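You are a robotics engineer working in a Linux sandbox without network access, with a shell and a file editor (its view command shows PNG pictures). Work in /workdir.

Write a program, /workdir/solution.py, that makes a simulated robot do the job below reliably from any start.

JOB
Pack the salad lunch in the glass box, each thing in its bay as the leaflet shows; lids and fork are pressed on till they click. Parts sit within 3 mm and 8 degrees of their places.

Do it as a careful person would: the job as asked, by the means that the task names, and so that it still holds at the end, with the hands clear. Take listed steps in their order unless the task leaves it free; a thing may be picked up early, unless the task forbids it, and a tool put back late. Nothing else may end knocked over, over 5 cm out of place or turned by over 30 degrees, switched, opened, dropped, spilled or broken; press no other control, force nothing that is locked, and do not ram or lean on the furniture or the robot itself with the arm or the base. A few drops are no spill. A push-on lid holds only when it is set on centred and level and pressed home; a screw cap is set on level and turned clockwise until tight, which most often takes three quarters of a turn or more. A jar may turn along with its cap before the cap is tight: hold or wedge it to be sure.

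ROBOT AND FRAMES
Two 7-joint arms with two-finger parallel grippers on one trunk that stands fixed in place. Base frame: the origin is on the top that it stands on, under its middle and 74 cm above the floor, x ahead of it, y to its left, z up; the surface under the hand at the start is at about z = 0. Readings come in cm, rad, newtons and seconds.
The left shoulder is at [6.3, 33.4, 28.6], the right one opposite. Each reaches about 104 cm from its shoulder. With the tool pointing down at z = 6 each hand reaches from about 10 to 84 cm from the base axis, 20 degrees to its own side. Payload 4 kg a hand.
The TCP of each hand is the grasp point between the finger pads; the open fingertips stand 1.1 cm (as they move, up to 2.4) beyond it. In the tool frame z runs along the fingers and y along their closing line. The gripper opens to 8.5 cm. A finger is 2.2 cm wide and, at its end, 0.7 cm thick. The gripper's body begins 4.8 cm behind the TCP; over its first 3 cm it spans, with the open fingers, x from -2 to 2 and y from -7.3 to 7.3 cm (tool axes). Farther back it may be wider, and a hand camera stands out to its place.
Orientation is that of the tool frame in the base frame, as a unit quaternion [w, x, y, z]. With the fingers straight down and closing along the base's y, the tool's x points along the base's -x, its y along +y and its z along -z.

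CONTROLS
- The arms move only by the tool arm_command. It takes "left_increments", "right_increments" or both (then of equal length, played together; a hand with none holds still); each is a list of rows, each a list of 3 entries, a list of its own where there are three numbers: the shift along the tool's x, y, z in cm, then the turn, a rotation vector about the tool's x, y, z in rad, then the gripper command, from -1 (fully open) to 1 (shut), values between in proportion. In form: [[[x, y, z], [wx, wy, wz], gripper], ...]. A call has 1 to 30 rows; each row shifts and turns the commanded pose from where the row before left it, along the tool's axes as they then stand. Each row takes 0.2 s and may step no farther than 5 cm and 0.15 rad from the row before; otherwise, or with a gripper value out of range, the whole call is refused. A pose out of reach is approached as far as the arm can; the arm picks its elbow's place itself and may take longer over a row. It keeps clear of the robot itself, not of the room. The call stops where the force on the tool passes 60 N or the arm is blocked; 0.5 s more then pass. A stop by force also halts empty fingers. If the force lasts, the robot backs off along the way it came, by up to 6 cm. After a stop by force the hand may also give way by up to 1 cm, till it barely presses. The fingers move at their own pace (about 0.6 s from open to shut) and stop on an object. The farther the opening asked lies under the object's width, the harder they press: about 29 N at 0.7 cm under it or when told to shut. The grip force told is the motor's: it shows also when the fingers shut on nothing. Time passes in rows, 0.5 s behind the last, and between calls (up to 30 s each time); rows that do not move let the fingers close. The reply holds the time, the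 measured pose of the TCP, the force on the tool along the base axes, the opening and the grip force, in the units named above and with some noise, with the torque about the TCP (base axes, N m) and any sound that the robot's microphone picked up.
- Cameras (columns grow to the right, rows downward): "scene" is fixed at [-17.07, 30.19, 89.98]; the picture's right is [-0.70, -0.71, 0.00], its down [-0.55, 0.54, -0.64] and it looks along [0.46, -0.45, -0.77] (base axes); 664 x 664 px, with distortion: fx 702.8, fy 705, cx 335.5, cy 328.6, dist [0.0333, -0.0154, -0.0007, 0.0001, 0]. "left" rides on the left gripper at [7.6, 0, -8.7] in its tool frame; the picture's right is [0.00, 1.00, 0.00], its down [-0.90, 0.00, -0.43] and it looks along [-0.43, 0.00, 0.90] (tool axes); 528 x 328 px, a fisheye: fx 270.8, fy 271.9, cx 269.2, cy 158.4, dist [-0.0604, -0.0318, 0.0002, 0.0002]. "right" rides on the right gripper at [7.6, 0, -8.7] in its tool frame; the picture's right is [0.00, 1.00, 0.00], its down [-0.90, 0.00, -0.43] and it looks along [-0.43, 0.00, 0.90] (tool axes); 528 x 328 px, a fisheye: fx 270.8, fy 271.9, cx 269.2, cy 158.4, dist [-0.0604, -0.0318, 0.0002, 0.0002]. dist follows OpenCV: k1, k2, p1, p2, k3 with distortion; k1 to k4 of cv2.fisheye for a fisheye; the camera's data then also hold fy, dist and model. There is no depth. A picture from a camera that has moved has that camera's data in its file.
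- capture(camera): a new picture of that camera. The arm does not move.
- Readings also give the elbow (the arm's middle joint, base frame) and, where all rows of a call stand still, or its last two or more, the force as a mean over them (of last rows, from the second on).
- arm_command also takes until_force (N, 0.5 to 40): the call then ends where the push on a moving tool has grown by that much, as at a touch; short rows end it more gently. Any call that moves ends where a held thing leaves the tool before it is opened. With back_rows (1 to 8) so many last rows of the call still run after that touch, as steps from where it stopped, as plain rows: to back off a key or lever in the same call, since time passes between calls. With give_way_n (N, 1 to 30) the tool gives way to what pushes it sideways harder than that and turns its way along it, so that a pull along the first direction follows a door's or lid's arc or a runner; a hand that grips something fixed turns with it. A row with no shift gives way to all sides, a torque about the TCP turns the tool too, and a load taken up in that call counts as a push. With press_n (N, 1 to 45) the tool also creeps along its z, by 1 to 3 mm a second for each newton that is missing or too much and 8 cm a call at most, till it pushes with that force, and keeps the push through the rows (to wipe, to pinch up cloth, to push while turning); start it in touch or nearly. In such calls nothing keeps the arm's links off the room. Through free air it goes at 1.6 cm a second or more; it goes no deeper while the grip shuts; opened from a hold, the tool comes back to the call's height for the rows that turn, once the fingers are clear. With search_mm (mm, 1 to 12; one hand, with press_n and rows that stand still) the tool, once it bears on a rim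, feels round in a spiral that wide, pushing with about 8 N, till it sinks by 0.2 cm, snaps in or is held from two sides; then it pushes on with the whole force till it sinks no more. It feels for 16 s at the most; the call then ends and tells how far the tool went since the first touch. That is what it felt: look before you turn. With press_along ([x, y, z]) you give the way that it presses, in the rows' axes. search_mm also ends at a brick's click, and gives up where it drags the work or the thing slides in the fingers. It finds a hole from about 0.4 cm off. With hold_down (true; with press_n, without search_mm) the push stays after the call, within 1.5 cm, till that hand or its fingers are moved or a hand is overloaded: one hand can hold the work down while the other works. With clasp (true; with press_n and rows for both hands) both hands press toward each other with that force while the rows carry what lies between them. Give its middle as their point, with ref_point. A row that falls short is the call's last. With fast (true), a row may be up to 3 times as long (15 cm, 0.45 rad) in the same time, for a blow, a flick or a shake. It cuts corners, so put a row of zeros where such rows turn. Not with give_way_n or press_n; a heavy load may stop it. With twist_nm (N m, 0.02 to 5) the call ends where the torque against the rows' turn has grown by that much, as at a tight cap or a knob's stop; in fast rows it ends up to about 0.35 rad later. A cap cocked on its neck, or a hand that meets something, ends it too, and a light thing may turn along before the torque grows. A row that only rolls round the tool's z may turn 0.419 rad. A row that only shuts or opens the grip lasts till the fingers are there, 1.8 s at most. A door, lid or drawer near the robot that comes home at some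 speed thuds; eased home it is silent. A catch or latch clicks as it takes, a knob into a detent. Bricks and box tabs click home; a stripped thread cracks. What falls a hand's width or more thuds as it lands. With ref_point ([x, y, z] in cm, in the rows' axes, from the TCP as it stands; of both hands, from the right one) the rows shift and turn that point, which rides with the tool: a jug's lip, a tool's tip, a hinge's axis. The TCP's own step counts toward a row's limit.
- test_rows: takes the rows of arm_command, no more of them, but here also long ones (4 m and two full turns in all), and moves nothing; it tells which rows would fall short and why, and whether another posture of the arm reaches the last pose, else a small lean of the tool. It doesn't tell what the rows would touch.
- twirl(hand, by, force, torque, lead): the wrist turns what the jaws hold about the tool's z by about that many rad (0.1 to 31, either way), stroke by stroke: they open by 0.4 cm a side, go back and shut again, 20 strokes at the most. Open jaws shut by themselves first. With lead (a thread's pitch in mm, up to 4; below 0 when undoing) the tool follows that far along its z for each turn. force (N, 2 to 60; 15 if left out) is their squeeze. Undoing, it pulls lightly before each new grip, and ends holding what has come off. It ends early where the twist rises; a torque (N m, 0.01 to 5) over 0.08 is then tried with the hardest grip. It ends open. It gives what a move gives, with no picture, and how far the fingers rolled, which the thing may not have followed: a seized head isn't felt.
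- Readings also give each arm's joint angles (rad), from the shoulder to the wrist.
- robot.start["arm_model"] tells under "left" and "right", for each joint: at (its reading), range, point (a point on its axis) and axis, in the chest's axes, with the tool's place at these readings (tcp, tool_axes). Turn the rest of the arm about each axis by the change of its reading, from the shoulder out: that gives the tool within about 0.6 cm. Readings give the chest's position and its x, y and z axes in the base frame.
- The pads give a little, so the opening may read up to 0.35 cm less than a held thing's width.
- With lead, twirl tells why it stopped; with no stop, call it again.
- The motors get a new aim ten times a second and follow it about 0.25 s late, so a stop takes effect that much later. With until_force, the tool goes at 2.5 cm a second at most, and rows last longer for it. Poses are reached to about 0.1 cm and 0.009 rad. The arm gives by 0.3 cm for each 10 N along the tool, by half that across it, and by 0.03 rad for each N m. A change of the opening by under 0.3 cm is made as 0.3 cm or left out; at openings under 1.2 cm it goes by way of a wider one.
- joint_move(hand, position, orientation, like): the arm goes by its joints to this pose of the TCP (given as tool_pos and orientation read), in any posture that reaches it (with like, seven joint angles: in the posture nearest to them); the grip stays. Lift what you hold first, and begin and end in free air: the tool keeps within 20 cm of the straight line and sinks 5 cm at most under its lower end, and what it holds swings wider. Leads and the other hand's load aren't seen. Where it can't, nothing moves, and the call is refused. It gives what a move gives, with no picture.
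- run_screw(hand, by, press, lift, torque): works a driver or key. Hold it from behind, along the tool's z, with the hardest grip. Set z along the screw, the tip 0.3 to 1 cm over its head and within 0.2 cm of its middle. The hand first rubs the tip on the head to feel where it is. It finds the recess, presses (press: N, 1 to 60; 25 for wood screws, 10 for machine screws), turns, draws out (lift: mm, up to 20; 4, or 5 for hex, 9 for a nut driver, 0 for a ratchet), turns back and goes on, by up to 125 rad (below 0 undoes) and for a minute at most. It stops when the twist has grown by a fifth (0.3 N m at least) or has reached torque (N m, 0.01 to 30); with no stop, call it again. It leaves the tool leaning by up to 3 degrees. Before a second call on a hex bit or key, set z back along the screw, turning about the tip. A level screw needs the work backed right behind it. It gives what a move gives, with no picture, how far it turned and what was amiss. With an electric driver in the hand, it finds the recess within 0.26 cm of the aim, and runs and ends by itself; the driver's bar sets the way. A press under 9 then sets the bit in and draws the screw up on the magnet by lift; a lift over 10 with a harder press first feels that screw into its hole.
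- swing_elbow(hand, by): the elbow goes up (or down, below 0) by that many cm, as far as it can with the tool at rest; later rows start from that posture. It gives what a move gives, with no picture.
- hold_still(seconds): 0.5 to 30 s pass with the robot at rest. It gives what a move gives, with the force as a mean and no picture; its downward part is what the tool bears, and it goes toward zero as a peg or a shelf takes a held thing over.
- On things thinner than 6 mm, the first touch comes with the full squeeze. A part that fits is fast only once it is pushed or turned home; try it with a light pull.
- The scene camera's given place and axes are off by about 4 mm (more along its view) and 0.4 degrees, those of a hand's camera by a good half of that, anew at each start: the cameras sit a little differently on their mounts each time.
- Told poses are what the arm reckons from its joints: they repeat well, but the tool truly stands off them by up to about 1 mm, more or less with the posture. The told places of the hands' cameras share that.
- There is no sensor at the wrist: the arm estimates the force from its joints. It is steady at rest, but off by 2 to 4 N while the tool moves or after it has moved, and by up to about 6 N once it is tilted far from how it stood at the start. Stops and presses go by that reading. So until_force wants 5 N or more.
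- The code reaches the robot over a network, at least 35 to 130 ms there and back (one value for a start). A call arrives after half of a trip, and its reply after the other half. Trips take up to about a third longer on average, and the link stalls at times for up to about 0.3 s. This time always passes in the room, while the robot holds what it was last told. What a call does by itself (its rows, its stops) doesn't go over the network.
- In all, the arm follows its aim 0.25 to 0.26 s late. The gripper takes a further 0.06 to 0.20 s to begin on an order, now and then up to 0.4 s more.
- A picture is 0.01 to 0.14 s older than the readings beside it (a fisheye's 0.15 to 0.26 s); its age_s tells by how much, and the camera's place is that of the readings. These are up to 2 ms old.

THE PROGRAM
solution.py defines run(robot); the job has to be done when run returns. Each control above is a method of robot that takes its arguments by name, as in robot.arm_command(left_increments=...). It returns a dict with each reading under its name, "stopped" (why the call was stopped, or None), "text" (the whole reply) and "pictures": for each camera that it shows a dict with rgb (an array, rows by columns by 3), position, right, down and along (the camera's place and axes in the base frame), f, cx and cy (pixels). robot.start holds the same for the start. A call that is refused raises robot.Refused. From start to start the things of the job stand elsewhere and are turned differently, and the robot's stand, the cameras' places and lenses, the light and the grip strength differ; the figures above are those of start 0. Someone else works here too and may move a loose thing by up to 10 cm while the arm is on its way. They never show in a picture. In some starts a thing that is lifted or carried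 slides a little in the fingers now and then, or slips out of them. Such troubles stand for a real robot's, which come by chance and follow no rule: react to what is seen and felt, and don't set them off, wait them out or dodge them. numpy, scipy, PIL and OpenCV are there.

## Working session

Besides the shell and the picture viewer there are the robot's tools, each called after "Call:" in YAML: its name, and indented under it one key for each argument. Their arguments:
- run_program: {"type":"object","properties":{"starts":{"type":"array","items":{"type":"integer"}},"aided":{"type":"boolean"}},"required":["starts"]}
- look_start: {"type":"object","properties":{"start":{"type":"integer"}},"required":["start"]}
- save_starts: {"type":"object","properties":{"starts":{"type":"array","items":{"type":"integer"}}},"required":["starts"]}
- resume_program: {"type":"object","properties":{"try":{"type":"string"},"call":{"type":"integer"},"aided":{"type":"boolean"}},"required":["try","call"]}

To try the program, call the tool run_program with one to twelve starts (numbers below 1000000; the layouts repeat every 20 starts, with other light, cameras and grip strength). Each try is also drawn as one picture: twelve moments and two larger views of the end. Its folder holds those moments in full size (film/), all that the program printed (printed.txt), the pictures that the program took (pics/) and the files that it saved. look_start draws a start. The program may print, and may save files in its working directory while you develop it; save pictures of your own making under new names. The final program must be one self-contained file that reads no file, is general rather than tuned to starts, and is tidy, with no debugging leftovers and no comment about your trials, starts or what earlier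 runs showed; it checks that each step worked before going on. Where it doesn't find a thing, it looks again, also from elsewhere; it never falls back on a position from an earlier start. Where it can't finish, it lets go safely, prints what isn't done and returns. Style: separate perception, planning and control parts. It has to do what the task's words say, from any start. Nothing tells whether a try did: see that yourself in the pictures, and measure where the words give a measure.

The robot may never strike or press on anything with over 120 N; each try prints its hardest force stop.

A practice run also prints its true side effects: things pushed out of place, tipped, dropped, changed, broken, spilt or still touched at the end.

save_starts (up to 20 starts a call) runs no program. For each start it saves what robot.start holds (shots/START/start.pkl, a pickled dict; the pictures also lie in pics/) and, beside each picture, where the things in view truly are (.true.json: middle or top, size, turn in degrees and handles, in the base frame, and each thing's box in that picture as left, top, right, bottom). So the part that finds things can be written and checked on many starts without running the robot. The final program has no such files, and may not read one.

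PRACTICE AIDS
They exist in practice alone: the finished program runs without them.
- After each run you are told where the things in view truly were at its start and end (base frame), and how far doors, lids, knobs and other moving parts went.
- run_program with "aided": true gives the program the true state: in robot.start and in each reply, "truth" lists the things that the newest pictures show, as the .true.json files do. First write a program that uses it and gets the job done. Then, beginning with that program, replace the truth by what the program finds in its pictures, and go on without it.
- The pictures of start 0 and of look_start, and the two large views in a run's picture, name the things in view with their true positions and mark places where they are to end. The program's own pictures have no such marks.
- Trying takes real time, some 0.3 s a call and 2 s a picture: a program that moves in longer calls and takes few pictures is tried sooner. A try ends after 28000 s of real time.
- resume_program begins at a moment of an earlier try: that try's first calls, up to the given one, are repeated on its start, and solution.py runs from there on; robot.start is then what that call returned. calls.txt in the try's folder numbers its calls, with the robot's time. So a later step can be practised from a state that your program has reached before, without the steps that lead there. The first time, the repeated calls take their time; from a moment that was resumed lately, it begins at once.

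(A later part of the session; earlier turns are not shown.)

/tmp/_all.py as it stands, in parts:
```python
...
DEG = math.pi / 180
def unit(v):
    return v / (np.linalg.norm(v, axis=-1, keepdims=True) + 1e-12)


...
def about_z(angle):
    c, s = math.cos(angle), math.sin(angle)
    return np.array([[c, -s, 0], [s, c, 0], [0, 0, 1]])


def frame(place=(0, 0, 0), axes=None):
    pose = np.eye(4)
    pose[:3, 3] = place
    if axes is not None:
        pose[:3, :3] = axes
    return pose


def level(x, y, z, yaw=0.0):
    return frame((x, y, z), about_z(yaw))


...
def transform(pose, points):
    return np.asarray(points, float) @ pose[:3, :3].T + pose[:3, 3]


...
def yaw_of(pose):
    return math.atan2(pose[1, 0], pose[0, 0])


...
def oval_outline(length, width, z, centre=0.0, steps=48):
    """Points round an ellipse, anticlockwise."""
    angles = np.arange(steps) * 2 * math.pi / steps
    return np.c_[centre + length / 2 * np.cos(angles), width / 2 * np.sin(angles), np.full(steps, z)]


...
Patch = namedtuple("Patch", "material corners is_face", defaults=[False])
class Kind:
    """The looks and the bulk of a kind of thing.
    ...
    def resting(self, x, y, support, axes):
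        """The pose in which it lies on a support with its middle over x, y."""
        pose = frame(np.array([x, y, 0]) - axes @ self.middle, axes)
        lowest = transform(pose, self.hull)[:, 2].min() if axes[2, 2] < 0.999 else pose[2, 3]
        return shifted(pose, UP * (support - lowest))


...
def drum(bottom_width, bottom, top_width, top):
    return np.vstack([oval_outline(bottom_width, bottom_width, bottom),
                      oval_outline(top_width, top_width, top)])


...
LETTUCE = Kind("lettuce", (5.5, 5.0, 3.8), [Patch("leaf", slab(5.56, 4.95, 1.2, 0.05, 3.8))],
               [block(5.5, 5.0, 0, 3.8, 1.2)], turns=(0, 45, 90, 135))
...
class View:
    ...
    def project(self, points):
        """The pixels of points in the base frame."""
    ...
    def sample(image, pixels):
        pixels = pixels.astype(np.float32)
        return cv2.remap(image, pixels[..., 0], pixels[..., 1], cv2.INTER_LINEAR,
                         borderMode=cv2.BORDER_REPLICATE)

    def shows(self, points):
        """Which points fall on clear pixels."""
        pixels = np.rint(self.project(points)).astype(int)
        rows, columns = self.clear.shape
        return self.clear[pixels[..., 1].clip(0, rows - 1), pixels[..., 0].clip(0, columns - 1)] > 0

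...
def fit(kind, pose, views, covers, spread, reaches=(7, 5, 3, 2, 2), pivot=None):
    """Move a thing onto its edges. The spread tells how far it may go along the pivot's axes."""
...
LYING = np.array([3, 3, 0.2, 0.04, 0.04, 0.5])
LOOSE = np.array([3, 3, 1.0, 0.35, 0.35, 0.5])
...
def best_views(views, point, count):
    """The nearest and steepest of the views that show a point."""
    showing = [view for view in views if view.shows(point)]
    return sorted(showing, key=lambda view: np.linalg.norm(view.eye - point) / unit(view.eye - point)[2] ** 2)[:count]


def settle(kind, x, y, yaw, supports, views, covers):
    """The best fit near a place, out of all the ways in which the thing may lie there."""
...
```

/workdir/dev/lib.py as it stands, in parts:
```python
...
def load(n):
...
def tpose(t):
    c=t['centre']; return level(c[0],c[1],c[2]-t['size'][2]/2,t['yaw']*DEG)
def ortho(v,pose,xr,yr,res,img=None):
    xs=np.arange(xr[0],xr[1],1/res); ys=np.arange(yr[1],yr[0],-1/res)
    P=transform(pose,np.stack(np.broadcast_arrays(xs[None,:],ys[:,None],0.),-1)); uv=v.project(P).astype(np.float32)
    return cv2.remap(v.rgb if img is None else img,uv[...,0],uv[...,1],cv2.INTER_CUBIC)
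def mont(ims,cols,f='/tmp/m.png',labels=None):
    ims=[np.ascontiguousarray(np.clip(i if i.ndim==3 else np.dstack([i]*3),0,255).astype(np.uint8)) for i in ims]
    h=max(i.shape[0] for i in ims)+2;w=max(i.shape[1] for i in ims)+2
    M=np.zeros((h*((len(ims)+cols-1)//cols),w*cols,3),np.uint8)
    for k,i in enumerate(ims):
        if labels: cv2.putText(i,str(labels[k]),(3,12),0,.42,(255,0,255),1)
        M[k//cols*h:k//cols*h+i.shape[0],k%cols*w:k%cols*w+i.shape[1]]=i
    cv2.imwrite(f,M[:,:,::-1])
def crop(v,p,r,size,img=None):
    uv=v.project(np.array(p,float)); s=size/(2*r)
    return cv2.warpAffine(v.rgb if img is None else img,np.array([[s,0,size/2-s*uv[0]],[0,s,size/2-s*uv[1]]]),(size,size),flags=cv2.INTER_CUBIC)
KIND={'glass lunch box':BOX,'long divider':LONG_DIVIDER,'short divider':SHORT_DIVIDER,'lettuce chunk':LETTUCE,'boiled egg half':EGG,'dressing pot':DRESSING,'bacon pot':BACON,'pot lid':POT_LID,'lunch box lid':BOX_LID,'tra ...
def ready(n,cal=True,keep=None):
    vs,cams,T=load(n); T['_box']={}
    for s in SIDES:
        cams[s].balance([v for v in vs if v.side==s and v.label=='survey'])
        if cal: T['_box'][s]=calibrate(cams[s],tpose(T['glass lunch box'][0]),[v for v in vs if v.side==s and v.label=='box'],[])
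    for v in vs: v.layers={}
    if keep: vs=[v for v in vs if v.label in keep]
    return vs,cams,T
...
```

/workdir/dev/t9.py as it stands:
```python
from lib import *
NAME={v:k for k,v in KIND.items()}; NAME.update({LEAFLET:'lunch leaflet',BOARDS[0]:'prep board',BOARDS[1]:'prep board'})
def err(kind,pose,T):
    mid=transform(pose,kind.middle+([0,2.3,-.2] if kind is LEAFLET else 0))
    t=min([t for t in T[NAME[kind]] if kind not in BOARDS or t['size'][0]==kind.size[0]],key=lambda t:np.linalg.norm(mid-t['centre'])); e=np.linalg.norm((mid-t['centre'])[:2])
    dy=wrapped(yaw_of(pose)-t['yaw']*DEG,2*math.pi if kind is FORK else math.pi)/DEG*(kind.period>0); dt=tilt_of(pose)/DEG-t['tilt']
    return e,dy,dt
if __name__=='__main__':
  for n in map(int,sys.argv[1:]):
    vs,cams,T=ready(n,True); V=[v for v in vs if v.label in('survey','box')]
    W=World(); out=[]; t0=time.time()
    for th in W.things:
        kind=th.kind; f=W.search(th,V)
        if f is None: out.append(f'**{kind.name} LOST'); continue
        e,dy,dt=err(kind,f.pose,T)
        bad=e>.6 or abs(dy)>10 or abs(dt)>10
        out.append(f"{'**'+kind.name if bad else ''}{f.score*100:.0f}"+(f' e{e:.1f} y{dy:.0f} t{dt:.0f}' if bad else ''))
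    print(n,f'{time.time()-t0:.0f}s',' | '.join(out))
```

View /tmp/m.png

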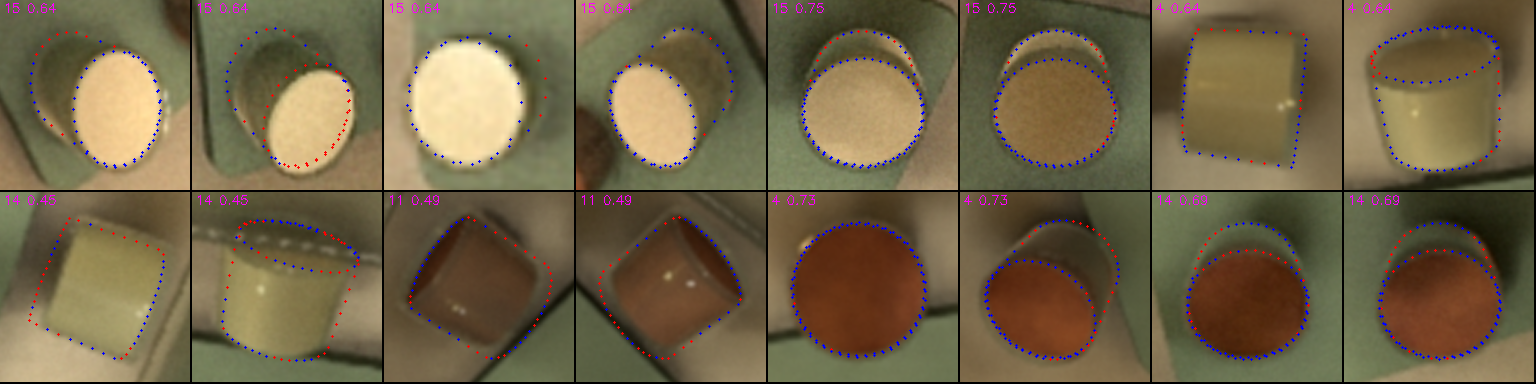

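```bash
cd /workdir/dev; export OMP_NUM_THREADS=1; cat > /tmp/a.py <<'E'
import sys; sys.path.insert(0,'/workdir/dev')
from t9 import *
C=[]
for n,name,ax in ((4,'dressing pot',0.066),(14,'dressing pot',0.058),(11,'bacon pot',-.05)):
    vs,cams,T=ready(n,True); t=T[name][0]; V=[v for v in vs if v.label==name]; k=KIND[name]
    V+=best_views([v for v in vs if v.label=='box'],np.array(t['centre']),3)
    C.append((k,V,t,math.pi/2-ax))
def ev(b0,z0,b1,z1,flip=0,mat=None):
    out=[]
    for k,V,t,yaw in C:
        kk=Kind('x',k.size,[Patch(k.material,oval_outline(b1,b1,z1),True),Patch(mat or k.material,drum(b0,z0,b1,z1))],k.solids,body=[drum(3.82,0,4.3,3.4)])
        p=kk.resting(*t['centre'][:2],0,about_z(yaw+flip)@k.falls[0])
        f=fit(kk,p,V,[],LYING); out.append((f.score,*(transform(f.pose,k.middle)-t['centre'])))
    return np.array(out)
x=np.array([3.55,.4,3.98,3.27]); best=ev(*x)[:,0].mean()
for it in range(3):
    for i in range(4):
        for d in (.1,-.1,.04,-.04):
            y=x.copy(); y[i]+=d; s=ev(*y)[:,0].mean()
            if s>best: best,x=s,y
    print(x,best)
print(ev(*x)); print(ev(*x,flip=math.pi)); print(ev(*x,mat='glass')); print(ev(*x,mat='glass',flip=math.pi))
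E
python3 /tmp/a.py
```

```text
[3.69 0.36 4.02 3.27] 0.5985019440596084
[3.69 0.36 4.02 3.27] 0.5985019440596084
[3.69 0.36 4.02 3.27] 0.5985019440596084
[[ 0.643  0.04  -0.291  0.143]
 [ 0.59   0.071 -0.32   0.171]
 [ 0.563  0.124 -0.1    0.089]]
[[ 0.615  0.013 -0.063 -0.063]
 [ 0.569 -0.018 -0.053  0.034]
 [ 0.474  0.098  0.153 -0.027]]
[[ 0.614  0.058 -0.268  0.179]
 [ 0.594  0.063 -0.322  0.163]
 [ 0.716  0.129 -0.104  0.065]]
[[ 0.62   0.007 -0.065 -0.068]
 [ 0.582 -0.015 -0.052  0.034]
 [ 0.629  0.115  0.142 -0.109]]
```

```bash
cd /workdir/dev; export OMP_NUM_THREADS=1; cat > /tmp/a.py <<'E'
import sys; sys.path.insert(0,'/workdir/dev')
from t9 import *
ims=[];lab=[]
for n,name,ax in ((4,'dressing pot',0.066),(14,'dressing pot',0.058),(11,'bacon pot',-.05)):
    vs,cams,T=ready(n,True); t=T[name][0]; k=KIND[name]
    p=k.resting(*t['centre'][:2],0,about_z(math.pi/2-ax)@k.falls[0]); mid=transform(p,k.middle)
    V=[v for v in vs if v.shows(mid) and np.linalg.norm(v.eye-mid)<33]
    def hue(v,pts):
        r,g,b=(v.sample(v.smooth,v.project(pts)[None])[0].mean(0)+5)/v.camera.white
        return np.log(g/r)+.38*np.log(g/b)
    for v in V:
        d=unit(v.eye-mid); c=d@p[:3,2]
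        if abs(c)<.2: continue
        end=transform(p,oval_outline(1.6,1.6,3.27 if c>0 else .36,steps=8))
        rad=unit(d-c*p[:3,2]); side=mid+2*rad+np.linspace(-.7,.7,5)[:,None]*p[:3,2]
        print(n,'open' if c>0 else 'shut',round(c,2),round(hue(v,end)-hue(v,side),3),end=' | ')
        ims.append(crop(v,mid,36,130)); lab.append(f'{n} {c:.2f}')
    print()
mont(ims,11,labels=lab)
E
python3 /tmp/a.py
```

```text
4 open 0.62 -0.053 | 4 open 0.65 -0.047 | 4 open 0.47 -0.05 | 4 open 0.31 -0.036 | 
14 open 0.69 0.025 | 14 open 0.58 0.025 | 14 open 0.51 0.012 | 14 open 0.59 0.014 | 14 open 0.6 0.03 | 14 open 0.45 -0.001 | 14 shut -0.55 0.031 | 
11 open 0.29 -0.033 | 11 open 0.67 0.103 | 11 open 0.55 0.086 | 11 open 0.31 -0.136 | 11 open 0.34 -0.141 | 11 open 0.68 0.112 | 11 open 0.67 0.119 | 11 open 0.3 -0.017 | 11 open 0.44 -0.037 | 
```

View /tmp/m.png

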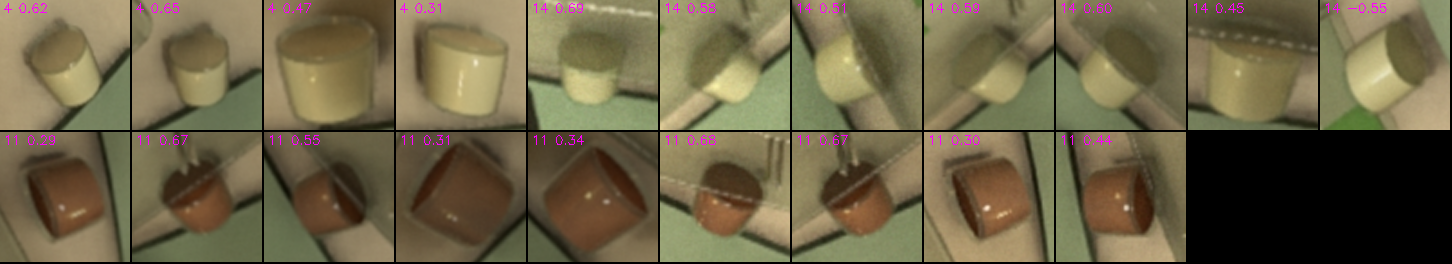

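```bash
cd /workdir/dev; export OMP_NUM_THREADS=1; cat > /tmp/a.py <<'E'
import sys; sys.path.insert(0,'/workdir/dev')
from t9 import *
A=[];ims=[]
for n in range(20):
    vs,cams,T=ready(n,True); t=T['lettuce chunk'][0]; V=[v for v in vs if v.label=='lettuce chunk']
    f=fit(LETTUCE,tpose(t),V,[],LOOSE)
    if t['tilt']>0: f=settle(LETTUCE,*t['centre'][:2],t['yaw']*DEG,[0,1.2],V,[])
    p=f.pose
    if math.cos(yaw_of(p)-t['yaw']*DEG)<0: p=p@level(0,0,0,math.pi)
    for v in V:
        L=np.log((ortho(v,p@frame((0,0,3.8)),(-2.5,2.51),(-2.3,2.3),10,img=v.smooth)+5)/v.camera.white); A.append(L-L.mean((0,1)))
    if n<6: ims.append(ortho(V[0],p@frame((0,0,3.8)),(-3.5,3.5),(-3.5,3.5),20))
A=np.array(A); gb=A[...,1]-A[...,2]; gr=A[...,1]-A[...,0]
ys=np.arange(2.3,-2.3,-.1)
for nm,X in (('gb',gb),('gr',gr),('hue',gr+.38*gb),('br',A[...,1])):
    P=X[:,:,12:39].mean(2); print(nm,P.mean(0)[::3].round(2))
    for y0,y1 in ((.6,1.4),(1.2,2.0)):
        d=P[:,(ys>y0)&(ys<y1)].mean(1)-P[:,(-ys>y0)&(-ys<y1)].mean(1); print('   ',y0,y1,d.mean().round(3),d.std().round(3),d.min().round(3),d.max().round(3))
ims.append(cv2.resize(128*np.exp(2*A.mean(0)),None,fx=3,fy=3))
mont(ims,7)
E
python3 /tmp/a.py
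```

```text
gb [ 0.09  0.16  0.17  0.13  0.06 -0.01 -0.09 -0.16 -0.21 -0.23 -0.23 -0.2  -0.15 -0.08 -0.01  0.05]
    0.6 1.4 0.251 0.131 0.052 0.573
    1.2 2.0 0.248 0.197 -0.055 0.889
gr [ 0.04  0.06  0.07  0.05  0.02 -0.01 -0.04 -0.07 -0.09 -0.1  -0.1  -0.09 -0.06 -0.03 -0.    0.03]
    0.6 1.4 0.098 0.024 0.048 0.149
    1.2 2.0 0.098 0.025 0.055 0.14
hue [ 0.07  0.12  0.13  0.1   0.04 -0.01 -0.08 -0.13 -0.17 -0.19 -0.18 -0.16 -0.12 -0.06 -0.01  0.04]
    0.6 1.4 0.193 0.055 0.1 0.327
    1.2 2.0 0.192 0.079 0.05 0.413
br [-0.09 -0.07 -0.12 -0.1  -0.03  0.01  0.05  0.09  0.11  0.13  0.13  0.12  0.1   0.07  0.04 -0.02]
    0.6 1.4 -0.149 0.15 -0.589 0.255
    1.2 2.0 -0.174 0.207 -0.728 0.372
```

View /tmp/m.png

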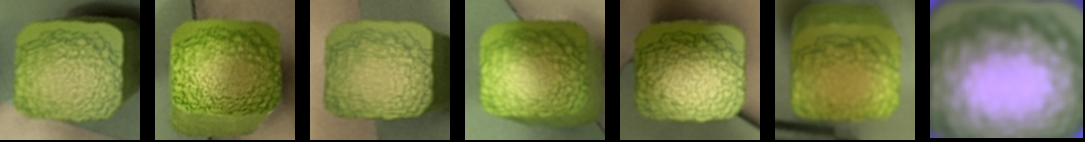

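```bash
cd /workdir; cat dev/base2.py | head -70; cat dev/e6.py; cat dev/e7.py; grep -n -i "snap" runs/00[689]_start0/printed.txt | cut -c1-420 | head -12; ls runs/008_start0 | head -40
```

```text
import math, pickle
import numpy as np, cv2
from scipy.spatial.transform import Rotation as Rot
np.set_printoptions(precision=3,suppress=True,linewidth=200)
def quat_R(q): return Rot.from_quat([q[1],q[2],q[3],q[0]]).as_matrix()
def rotv(v): return Rot.from_rotvec(v).as_matrix()
def logR(R): return Rot.from_matrix(R).as_rotvec()
def rz(a): return rotv([0,0,a])
DOWN=np.diag([-1.,1.,-1.])
def down(yaw_deg=0,pitch_deg=0):
    return rz(math.radians(yaw_deg))@rotv([0,-math.radians(pitch_deg),0])@DOWN
CAM=np.array([7.6,0,-8.7])
def tip(w): return 1.1+math.sqrt(5.75**2-(3.7-(8.54-w)/2)**2)-4.4
def gcmd(w): return max(-1,min(1,1-2*w/8.5))
class Arm:
    def __init__(s,robot,side):
        s.r=robot; s.side=side; s.read(robot.start); s.sync(); s.grip=gcmd(s.open) if robot.start[side+'_gripper_force']<5 else 1
    def sync(s): s.cp,s.cR=s.p.copy(),s.R.copy()
    def read(s,rep):
        s.rep=rep
        s.p=np.array(rep[s.side+'_tool_pos']); s.R=quat_R(rep[s.side+'_orientation'])
        s.f=np.array(rep[s.side+'_force']); s.open=rep[s.side+'_opening']; s.gf=rep[s.side+'_gripper_force']
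    def rows(s,p,R,step=4.,turn=.14):
        p=np.array(p,float); w=logR(s.cR.T@R)
        n=max(1,math.ceil(np.linalg.norm(p-s.cp)/step),math.ceil(np.linalg.norm(w)/turn))
        out=[];Rk=s.cR
        for k in range(n):
            out.append([(Rk.T@(p-s.cp)/n).tolist(),(w/n).tolist(),s.grip]); Rk=Rk@rotv(w/n)
        return out
    def send(s,rows,tag='',**kw):
        for i in range(0,len(rows),30):
            rep=s.r.arm_command(**{s.side+'_increments':rows[i:i+30]},**kw); s.read(rep)
            for d,w,g in rows[i:i+30]: s.cp=s.cp+s.cR@d; s.cR=s.cR@rotv(w)
            if rep['stopped']: break
        known=('time','left_','right_','chest','left joints','right joints')
        extra=[l[:150] for l in rep['text'].split('\n') if not l.startswith(known+('stops so',))]
        print(rep['time'],s.side,tag,s.p,'err',s.p-s.cp,logR(s.R@s.cR.T),'f',s.f,'open',s.open,s.gf,extra or '')
        if 'out of reach' in rep['text']: raise RuntimeError('short')
        if rep['stopped'] or 'press_n' in kw: s.sync()
        return rep
    def go(s,p,R=None,step=4.,tag='go',**kw):
        return s.send(s.rows(p,s.cR if R is None else R,step),tag,**kw)
    def width(s,w):
        s.grip=gcmd(w); return s.send([[[0,0,0],[0,0,0],s.grip]]*2,'grip %.2f'%w)
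    def hold(s,t=.5):
        s.read(s.r.hold_still(seconds=t))
    def shot(s,name,cam=None,wait=True):
        if wait: s.hold()
        rep=s.r.capture(camera=cam or s.side)
        pic=rep['pictures'][cam or s.side]
        pickle.dump({'pic':pic,'truth':rep.get('truth'),'p':s.p,'R':s.R,'open':s.open},open(name+'.pkl','wb'))
        cv2.imwrite(name+'.png',pic['rgb'][:,:,::-1])
        s.truth=rep.get('truth')
        return pic
    def over(s,p,R,z=16):
        s.go([s.cp[0],s.cp[1],z]); s.go([p[0],p[1],z],R)
    def jump(s,p,R,psi=0):
        q=ik(s.side,np.array(p,float),R,psi); x,y,z,w=Rot.from_matrix(R).as_quat()
        rep=s.r.joint_move(hand=s.side,position=[float(a) for a in p],orientation=[w,x,y,z],like=q.tolist()); s.read(rep)
        s.cp,s.cR=np.array(p,float),R
        print(rep['time'],s.side,'jump',s.p,'err',s.p-s.cp,logR(s.R@s.cR.T),'q',q,'dq',np.array(rep[s.side+'_joint angles'])-q,[l[:150] for l in rep['text'].split('\n') if not l.startswith(('time','left_','right_','chest','stops so'))])
    def over(s,p,R,z=16):
        s.go(s.cp+[0,0,max(0,z-s.cp[2])]); s.jump([p[0],p[1],z],R)
def ry(a): return rotv([0,a,0])
def ik(side,p,R,psi=0):
    sg=1 if side=='left' else -1
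    S=np.array([6,33*sg,28.6]); W=p-30.95*R[:,2]; d=np.linalg.norm(W-S); u=(W-S)/d
    a=(42.1**2-31.4**2+d*d)/(2*d); h=math.sqrt(max(0,42.1**2-a*a))
    up=np.array([0,0,1.])-u[2]*u; up/=np.linalg.norm(up)
    E=S+a*u+h*(math.cos(psi)*up+math.sin(psi)*np.cross(u,up))
def run(robot):
    L=Arm(robot,'left'); Rr=Arm(robot,'right')
    by=-10.4; B=lambda x,y,z: np.array([29.47,-9.58,0])+rz(math.radians(by))@[x,y,z]
    def rep(a,n): print([ (t['name'],t['centre'],t['yaw'],t['tilt']) for t in a.truth if n in t['name']])
    L.jump([16,63,30],down(-110))
    A=Rr; A.width(3); R=down(93); g=np.array([24.45,22.2,1.2+.15+tip(1.4)])
    A.over(g,R); A.shot('fork_pre'); A.go(g+[0,0,2],step=2); A.shot('fork_pre2'); A.go(g,until_force=7); A.width(0)
    A.go(g+[0,0,3],step=1); A.go(g+[0,0,9]); A.shot('fork_held')
    R=down(by+180); p=B(.1,0,g[2]-1.2+7.7)
    A.over(p,R,z=18); A.go(p+[0,0,2]); A.shot('fork_over')
    A.go(p+[0,0,-1.5],step=.3,until_force=6,tag='touch'); print('7.7 at',p); A.shot('fork_touch'); rep(A,'fork')
    for F in (8,12,16,20,25):
        A.send([[[0,0,0],[0,0,0],A.grip]]*4,'press%d'%F,press_n=F)
    A.shot('fork_in'); rep(A,'fork'); A.width(2.5); A.go(p+[0,0,8],step=2); A.width(8.5); A.shot('fork_done'); rep(A,'')
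    A.jump(B(-3,0,16),down(by+90,-20)); A.shot('fork_done2')
    A.jump(B(0,4,14),down(by+90,20)); A.shot('fork_done3')
def run(robot):
    L=Arm(robot,'left'); Rr=Arm(robot,'right')
    Rr.jump([16,-63,30],down(110))
    def g(ws):
        rows=[[[0,0,0],[0,0,0],gcmd(w)] for w in ws]; t=L.rep['time']
        rep=robot.arm_command(left_increments=rows); L.read(rep); L.grip=rows[-1][2]
        a=(L.open,L.gf); dt=rep['time']-t; L.hold()
        print('G',ws,round(dt,1),a,(L.open,L.gf),rep['stopped'],L.rep['stopped'])
    for c,yaw,z in (((37,7.8),106,5.6),((29.4,4.4),191,4.7)):
        L.width(6.7); R=down(yaw); L.over(c,R); L.go([c[0],c[1],z],until_force=8)
        for seq in ([[5.2]],[[5.4]],[[5.3]],[[5.0]],[[5.7],[5.4]],[[5.7],[5.4],[5.1]],[[5.8],[5.2]],[[6.0],[5.2]],[[6.3,5.9,5.55,5.2]],[[5.7,5.7],[5.4,5.4]],[[5.2,5.2]],[[5.2]*5]):
            for ws in seq: g(ws)
            g([6.7]); print('G')
    L.over([16,63],down(-110),30)
    def test(A,p,R):
        w=logR(A.cR.T@R); rows=[[(A.cR.T@(p-A.cp)).tolist(),w.tolist(),gcmd(6)]]
        t=robot.test_rows(**{A.side+'_increments':rows})['text']
        return 'Y' if 'every row' in t else 'y' if 'another posture' in t else '.'
    Rr.width(6); L.width(6)
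    for A in (Rr,L):
      for xy in ((8.1,-23.4),(-0.4,-22.3),(13.6,-25),(18.1,-34.6),(8.4,-16.3),(18.1,-18.5)):
        az=math.degrees(math.atan2(xy[1]+33,xy[0]-6)); out=[]
        for rel in (180,0,90):
            s=''
            for t in (0,10,20,30,40):
                lean=rz(math.radians(az))@rotv([0,math.radians(t),0])@rz(math.radians(-az))
                R=lean@down(az+rel); s+=test(A,np.r_[xy,.5]-R[:,2]*2.1,R)
            out.append(s)
        print('T',A.side,xy,round(math.hypot(xy[0]-6,xy[1]+33),1),out)
runs/008_start0/printed.txt:73:290.2 right press25 [ 33.8  -12.61   5.2 ] err [-0.03  0.02 -0.61] [0.001 0.002 0.001] f [-1.2  0.1 17.1] open 4.91 22.9 ['heard: snap']
runs/008_start0/printed.txt:95:332.1 right press15 [29.46 -9.57  9.21] err [ 0.    0.01 -0.1 ] [0. 0. 0.] f [-1.3 -4.1 12.9] open 2.41 28.2 ['heard: snap']
runs/009_start0/printed.txt:19:393.7 right press20 [29.49 -9.61 10.26] err [-0.04 -0.07 -0.08] [0.    0.002 0.   ] f [-2.6 -1.9 18.8] open 1.4 28.6 ['heard: snap']
b_done.pkl
b_done.png
b_held.pkl
b_held.png
b_in.pkl
b_in.png
b_pre.pkl
b_pre.png
calls.txt
d_done.pkl
d_done.png
d_held.pkl
d_held.png
d_in.pkl
d_in.png
d_pre.pkl
d_pre.png
film
film.png
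fork_pre.pkl
fork_pre.png
lid_done.pkl
lid_done.png
lid_held.pkl
lid_held.png
lid_in.pkl
lid_in.png
lid_over.pkl
lid_over.png
lid_pre.pkl
lid_pre.png
lid_touch.pkl
lid_touch.png
pics
pl0_done.pkl
pl0_done.png
pl0_held.pkl
pl0_held.png
pl0_in.pkl
pl0_in.png
```

```bash
cd /workdir; sed -n 48,80p runs/008_start0/printed.txt | cut -c1-190; sed -n 88,98p runs/008_start0/printed.txt | cut -c1-190; grep -n "^G " runs/010_start0/printed.txt | cut -c1-110 | head -40; grep -n -i "insert\|seat\|in " runs/006_start0/printed.txt | cut -c1-230 | head -12
```

```text
243.7 left press15 [34.82 -7.37  3.96] err [ 0.04 -0.03 -0.11] [-0.009 -0.018  0.003] f [-5.   5.9 14.5] open 4.32 0.0 
245.2 left press20 [34.82 -7.39  3.91] err [ 0.   -0.02 -0.05] [-0.005 -0.007  0.003] f [-5.4  6.8 19.3] open 4.36 0.3 
246.6 left press25 [34.83 -7.42  3.88] err [ 0.01 -0.03 -0.03] [-0.005 -0.009 -0.   ] f [-6.7  8.8 24.5] open 4.36 0.4 
[('dressing pot', [34.9, -7.4, 2.4], -91.0, 0), ('bacon pot', [33.6, -13.6, 2.4], -91.0, 0), ('pot lid', [19.9, -41.8, 1.8], -26.0, 0), ('pot lid', [25.5, -33.6, 1.8], 85.0, 0)]
249.1 left grip 5.70 [34.36 -7.33  3.76] err [-0.47  0.09 -0.12] [ 0.007  0.014 -0.003] f [-10.6  10.6  26.9] open 5.4 0.1 
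251.0 left go [35.2  -7.43 13.06] err [ 0.424 -0.133 -1.356] [ 0.023  0.045 -0.003] f [ 1.7 -0.1 -0.6] open 5.76 0.1 
[('dressing pot', [34.9, -7.4, 2.4], -91.0, 0), ('bacon pot', [33.6, -13.6, 2.4], -91.0, 0), ('pot lid', [19.9, -41.8, 1.8], -26.0, 0), ('pot lid', [25.5, -33.6, 1.8], 85.0, 0)]
253.9 left go [35.81 -7.8  28.65] err [ 1.034 -0.503 -1.35 ] [ 0.023  0.045 -0.003] f [-1.   0.1  0.6] open 5.76 0.1 
260.1 left jump [15.97 62.98 30.  ] err [-0.03 -0.02  0.  ] [-0.002 -0.001 -0.002] q [-1.249  0.042 -0.     1.843  0.     1.256  0.027] dq [ 0.188 -0.005  0.204  0.005 -0.01   0.004  0.022] 
261.3 right grip 6.30 [ 15.98 -63.01  29.98] err [-0.02 -0.01 -0.02] [ 0.003  0.    -0.004] f [ 0.5 -0.4  0.1] open 6.32 0.1 
262.1 right go [ 15.98 -63.01  29.98] err [-0.02 -0.01 -0.02] [ 0.003  0.    -0.004] f [ 0.5 -0.2  0.2] open 6.32 0.0 
264.3 right jump [ 20.6  -42.21  15.95] err [-0.059  0.064 -0.05 ] [-0.003  0.003 -0.001] q [-0.562  0.277  0.     2.218  0.002  1.084  0.002] dq [-0.003 -0.001 -0.005  0.002  0.003  0.    -
267.7 right go [ 20.7  -42.25   3.77] err [ 0.041  0.024 -0.013] [-0.002  0.001 -0.004] f [-0.5 -2.2  1.6] open 6.32 0.0 
269.1 right grip 4.30 [ 20.68 -42.23   3.75] err [ 0.021  0.044 -0.033] [-0.002  0.001 -0.004] f [-0.3 -2.1  1.9] open 4.91 22.3 
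270.3 right go [ 20.67 -42.24   6.82] err [0.011 0.034 0.037] [-0.002  0.001 -0.004] f [ 0.7 -0.2 -0.6] open 4.91 21.7 
271.4 right go [ 20.64 -42.3   12.8 ] err [-0.019 -0.026  0.017] [-0.003 -0.001 -0.004] f [-0.5 -2.3 -0.7] open 4.91 22.2 
273.5 right go [ 20.68 -42.23  16.04] err [0.021 0.044 0.04 ] [-0.003 -0.001 -0.004] f [-0.8 -2.1  0.6] open 4.91 22.6 
277.8 right jump [ 33.76 -12.67  15.97] err [-0.003  0.038 -0.03 ] [ 0.     0.003 -0.003] q [0.832 0.531 0.    1.765 0.238 1.232 0.43 ] dq [-0.022  0.003 -0.026 -0.004  0.008  0.007 -0.009] 
278.9 right go [ 33.77 -12.67   8.68] err [ 0.007  0.038 -0.003] [-0.     0.002  0.003] f [-0.5  0.   0.2] open 4.91 22.7 
283.2 right touch [ 33.74 -12.69   6.  ] err [-0.023  0.018  0.817] [0.003 0.001 0.   ] f [-0.5  1.   2.1] open 4.91 22.6 ["stopped in row 12 (right hand): the force on the tool changed by a
rim at [ 33.763 -12.708   6.683]
[('dressing pot', [34.9, -7.4, 2.4], -91.0, 0), ('bacon pot', [33.6, -13.5, 2.4], -91.0, 0), ('pot lid', [33.6, -13.5, 4.0], 86.0, 0), ('pot lid', [25.5, -33.6, 1.8], 85.0, 0)]
285.9 right press10 [ 33.77 -12.66   5.97] err [ 0.03  0.03 -0.03] [-0.005 -0.001  0.002] f [-1.5  0.1 11.2] open 4.91 22.3 
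287.4 right press15 [ 33.78 -12.65   5.96] err [ 0.01  0.01 -0.01] [-0.001 -0.002 -0.001] f [-1.   0.7 15.9] open 4.91 22.4 
288.8 right press20 [ 33.83 -12.63   5.81] err [ 0.05  0.02 -0.15] [0. 0. 0.] f [-1.2  1.1 18.1] open 4.91 23.3 
290.2 right press25 [ 33.8  -12.61   5.2 ] err [-0.03  0.02 -0.61] [0.001 0.002 0.001] f [-1.2  0.1 17.1] open 4.91 22.9 ['heard: snap']
[('dressing pot', [34.9, -7.4, 2.4], -91.0, 0), ('bacon pot', [33.7, -13.5, 2.4], -91.0, 0), ('pot lid', [33.7, -13.5, 3.8], 85.0, 0), ('pot lid', [25.5, -33.6, 1.8], 85.0, 0)]
293.2 right grip 5.70 [ 33.82 -12.59   5.23] err [0.02 0.02 0.03] [ 0.005  0.001 -0.002] f [0.1 0.6 0.2] open 5.76 0.0 
294.9 right go [ 33.76 -12.8   14.  ] err [-0.003 -0.092 -0.683] [ 0.005  0.001 -0.002] f [ 0.7 -0.6 -1.4] open 5.76 0.1 
[('dressing pot', [34.9, -7.4, 2.4], -91.0, 0), ('bacon pot', [33.7, -13.5, 2.4], -91.0, 0), ('pot lid', [33.7, -13.5, 3.9], 85.0, 0), ('pot lid', [25.5, -33.6, 1.8], 85.0, 0)]
297.6 right grip 4.00 [ 33.76 -12.8   13.95] err [-0.003 -0.092 -0.733] [ 0.005  0.001 -0.002] f [ 0.9 -0.6 -1.3] open 4.04 0.0 
298.4 right go [ 33.72 -12.82  15.3 ] err [-0.043 -0.112 -0.7  ] [ 0.005  0.001 -0.   ] f [-0.1 -0.3 -1.3] open 4.04 0.2 
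302.4 right jump [ 38.62 -48.48  16.04] err [0.02 0.02 0.04] [-0.002 -0.001  0.002] q [-0.444  0.321  0.     2.008 -0.     0.812  1.02 ] dq [ 0.008 -0.003  0.01   0.001 -0.003  0.001  0.008]
316.3 right go [ 38.54 -48.49  17.98] err [-0.06  0.01 -0.02] [ 0.    -0.    -0.002] f [ 0.4 -1.6 -0.8] open 2.41 29.1 
322.8 right jump [29.42 -9.57 17.97] err [ 0.   -0.02 -0.03] [0.    0.004 0.003] q [ 0.786  0.228  0.     2.061 -0.     0.853 -0.971] dq [-0.015  0.001 -0.009 -0.002 -0.002  0.004  0.009] []
323.9 right go [29.46 -9.59 11.75] err [ 0.04 -0.04 -0.04] [0.    0.004 0.003] f [ 0.5 -2.3 -1.5] open 2.41 28.4 
327.9 right touch [29.43 -9.61  9.33] err [ 0.01 -0.06  1.04] [0.    0.002 0.003] f [ 0.1 -1.5  1.1] open 2.41 28.4 ["stopped in row 11 (right hand): the force on the tool changed by as much
rim at [29.42 -9.55  9.79]
[('glass lunch box', [29.5, -9.6, 3.2], 169.0, 0), ('lunch box lid', [29.4, -9.6, 7.2], 170.0, 0)]
330.7 right press10 [29.46 -9.58  9.31] err [ 0.03  0.03 -0.02] [0. 0. 0.] f [-0.9 -3.2 10.2] open 2.41 29.2 
332.1 right press15 [29.46 -9.57  9.21] err [ 0.    0.01 -0.1 ] [0. 0. 0.] f [-1.3 -4.1 12.9] open 2.41 28.2 ['heard: snap']
333.5 right press20 [29.46 -9.57  9.21] err [0. 0. 0.] [0. 0. 0.] f [-2.1 -4.7 17.9] open 2.41 28.5 
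335.0 right press25 [29.46 -9.57  9.21] err [0. 0. 0.] [0. 0. 0.] f [-2.8 -5.3 22.8] open 2.41 28.5 
336.4 right press35 [29.47 -9.57  9.04] err [ 0.01  0.   -0.17] [ 0.002 -0.004 -0.002] f [-4.5 -7.2 32.3] open 2.41 29.0 
6:G [5.2] 1.1 (5.24, 0.1) (5.24, 0.2) None None
7:G [6.7] 1.2 (6.72, 0.2) (6.72, 0.0) None None
9:G [5.4] 1.1 (5.43, 0.0) (5.43, 0.1) None None
10:G [6.7] 1.2 (6.72, 0.1) (6.72, 0.1) None None
12:G [5.3] 1.2 (5.32, 0.1) (5.32, 0.0) None None
13:G [6.7] 1.0 (6.72, 0.0) (6.72, 0.0) None None
15:G [5.0] 1.1 (5.04, 0.1) (5.04, 0.0) None None
16:G [6.7] 1.2 (6.72, 0.1) (6.72, 0.0) None None
18:G [5.7] 1.0 (5.72, 0.1) (5.72, 0.0) None None
19:G [5.4] 0.9 (5.43, 0.0) (5.43, 0.1) None None
20:G [6.7] 1.1 (6.72, 0.0) (6.72, 0.0) None None
22:G [5.7] 1.0 (5.72, 0.1) (5.72, 0.1) None None
23:G [5.4] 1.3 (5.43, 0.1) (5.43, 0.1) None None
24:G [5.1] 1.4 (5.12, 0.0) (5.12, 0.0) None None
25:G [6.7] 1.1 (6.72, 0.1) (6.72, 0.0) None None
27:G [5.8] 1.2 (5.84, 0.1) (5.84, 0.0) None None
28:G [5.2] 1.2 (5.24, 0.1) (5.24, 0.0) None None
29:G [6.7] 1.1 (6.72, 0.1) (6.72, 0.1) None None
31:G [6.0] 1.1 (6.04, 0.0) (6.04, 0.2) None None
32:G [5.2] 1.0 (5.24, 0.0) (5.24, 0.0) None None
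33:G [6.7] 1.0 (6.72, 0.0) (6.72, 0.1) None None
35:G [6.3, 5.9, 5.55, 5.2] 1.6 (5.2, 0.1) (5.2, 0.1) None None
36:G [6.7] 1.1 (6.72, 0.0) (6.72, 0.0) None None
38:G [5.7, 5.7] 1.3 (5.72, 0.1) (5.72, 0.1) None None
39:G [5.4, 5.4] 1.1 (5.4, 0.1) (5.4, 0.0) None None
40:G [6.7] 1.0 (6.72, 0.1) (6.72, 0.1) None None
42:G [5.2, 5.2] 1.2 (5.2, 0.1) (5.2, 0.0) None None
43:G [6.7] 1.0 (6.72, 0.0) (6.72, 0.1) None None
45:G [5.2, 5.2, 5.2, 5.2, 5.2] 1.9 (5.2, 0.1) (5.2, 0.0) None None
46:G [6.7] 1.3 (6.72, 0.0) (6.72, 0.0) None None
52:G [5.2] 1.1 (5.49, 4.4) (5.49, 5.1) None None
53:G [6.7] 1.0 (6.68, 0.1) (6.68, 0.0) None None
55:G [5.4] 1.0 (5.49, 1.8) (5.49, 1.6) None None
56:G [6.7] 1.0 (6.72, 0.0) (6.72, 0.1) None None
58:G [5.3] 1.1 (5.49, 1.5) (5.49, 2.2) None None
59:G [6.7] 1.1 (6.72, 0.1) (6.72, 0.0) None None
61:G [5.0] 1.0 (5.43, 10.9) (5.43, 10.9) None None
62:G [6.7] 1.0 (6.72, 0.0) (6.72, 0.0) None None
64:G [5.7] 1.0 (5.72, 0.1) (5.72, 0.0) None None
65:G [5.4] 1.4 (5.49, 0.7) (5.49, 1.0) None None
14:30.6 left insert [ 29.08 -11.41   6.32] err [-0.004  0.01   0.585] [ 0.003 -0.    -0.   ] f [ 0.1 -0.4  2.1] open 0.33 24.6 ["stopped in row 18 (left hand): the force on the tool changed by as much as was asked; the commanded p
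30:60.8 left insert [ 34.23 -10.49   6.12] err [ 0.037 -0.081  0.385] [-0.002  0.002  0.008] f [1.1 0.  1.2] open 0.33 24.2 ["stopped in row 17 (left hand): the force on the tool changed by as much as was asked; the commanded pose
46:88.7 left insert [24.75 -8.66  6.25] err [0.103 0.031 0.515] [-0.008 -0.003  0.002] f [ 1.5 -1.4  2. ] open 0.33 25.0 ["stopped in row 17 (left hand): the force on the tool changed by as much as was asked; the commanded pose no
59:105.6 left grip 5.10 [37.05  7.8   5.75] err [0.05  0.    0.129] [ 0.006  0.001 -0.008] f [-0.9 -0.6  0.4] open 5.4 8.1 ['stopped in row 1 (left hand): the held thing left the tool; the commanded pose is now the measured one']
65:117.2 left insert [25.22 -5.59  5.23] err [ 0.007 -0.048  0.409] [-0.003  0.    -0.   ] f [ 0.6 -0.7  1.9] open 5.4 8.8 ["stopped in row 11 (left hand): the force on the tool changed by as much as was asked; the commanded pose 
85:147.6 left insert [ 24.14 -11.83   4.19] err [0.06  0.011 0.269] [ 0.     0.003 -0.002] f [0.1 1.4 5.6] open 5.43 8.6 
```

```bash
cd /workdir/dev; export OMP_NUM_THREADS=1; cat > /tmp/a.py <<'E'
import sys; sys.path.insert(0,'/workdir/dev')
from lib import *
ims=[];lab=[]
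for f in ['006_start0/l0_held','006_start0/s0_over','006_start0/l_over','006_start0/b_over','008_start0/d_in','008_start0/pl0_held','008_start0/pl1_over','008_start0/lid_over','009_start0/fork_over']:
    try: d=pickle.load(open(f'/workdir/runs/{f}.pkl','rb'))
    except Exception as e: print(e); continue
    ims.append(d['pic']['rgb']); lab.append(f)
mont(ims,3,labels=lab)
E
python3 /tmp/a.py
```

```text
(no output)
```

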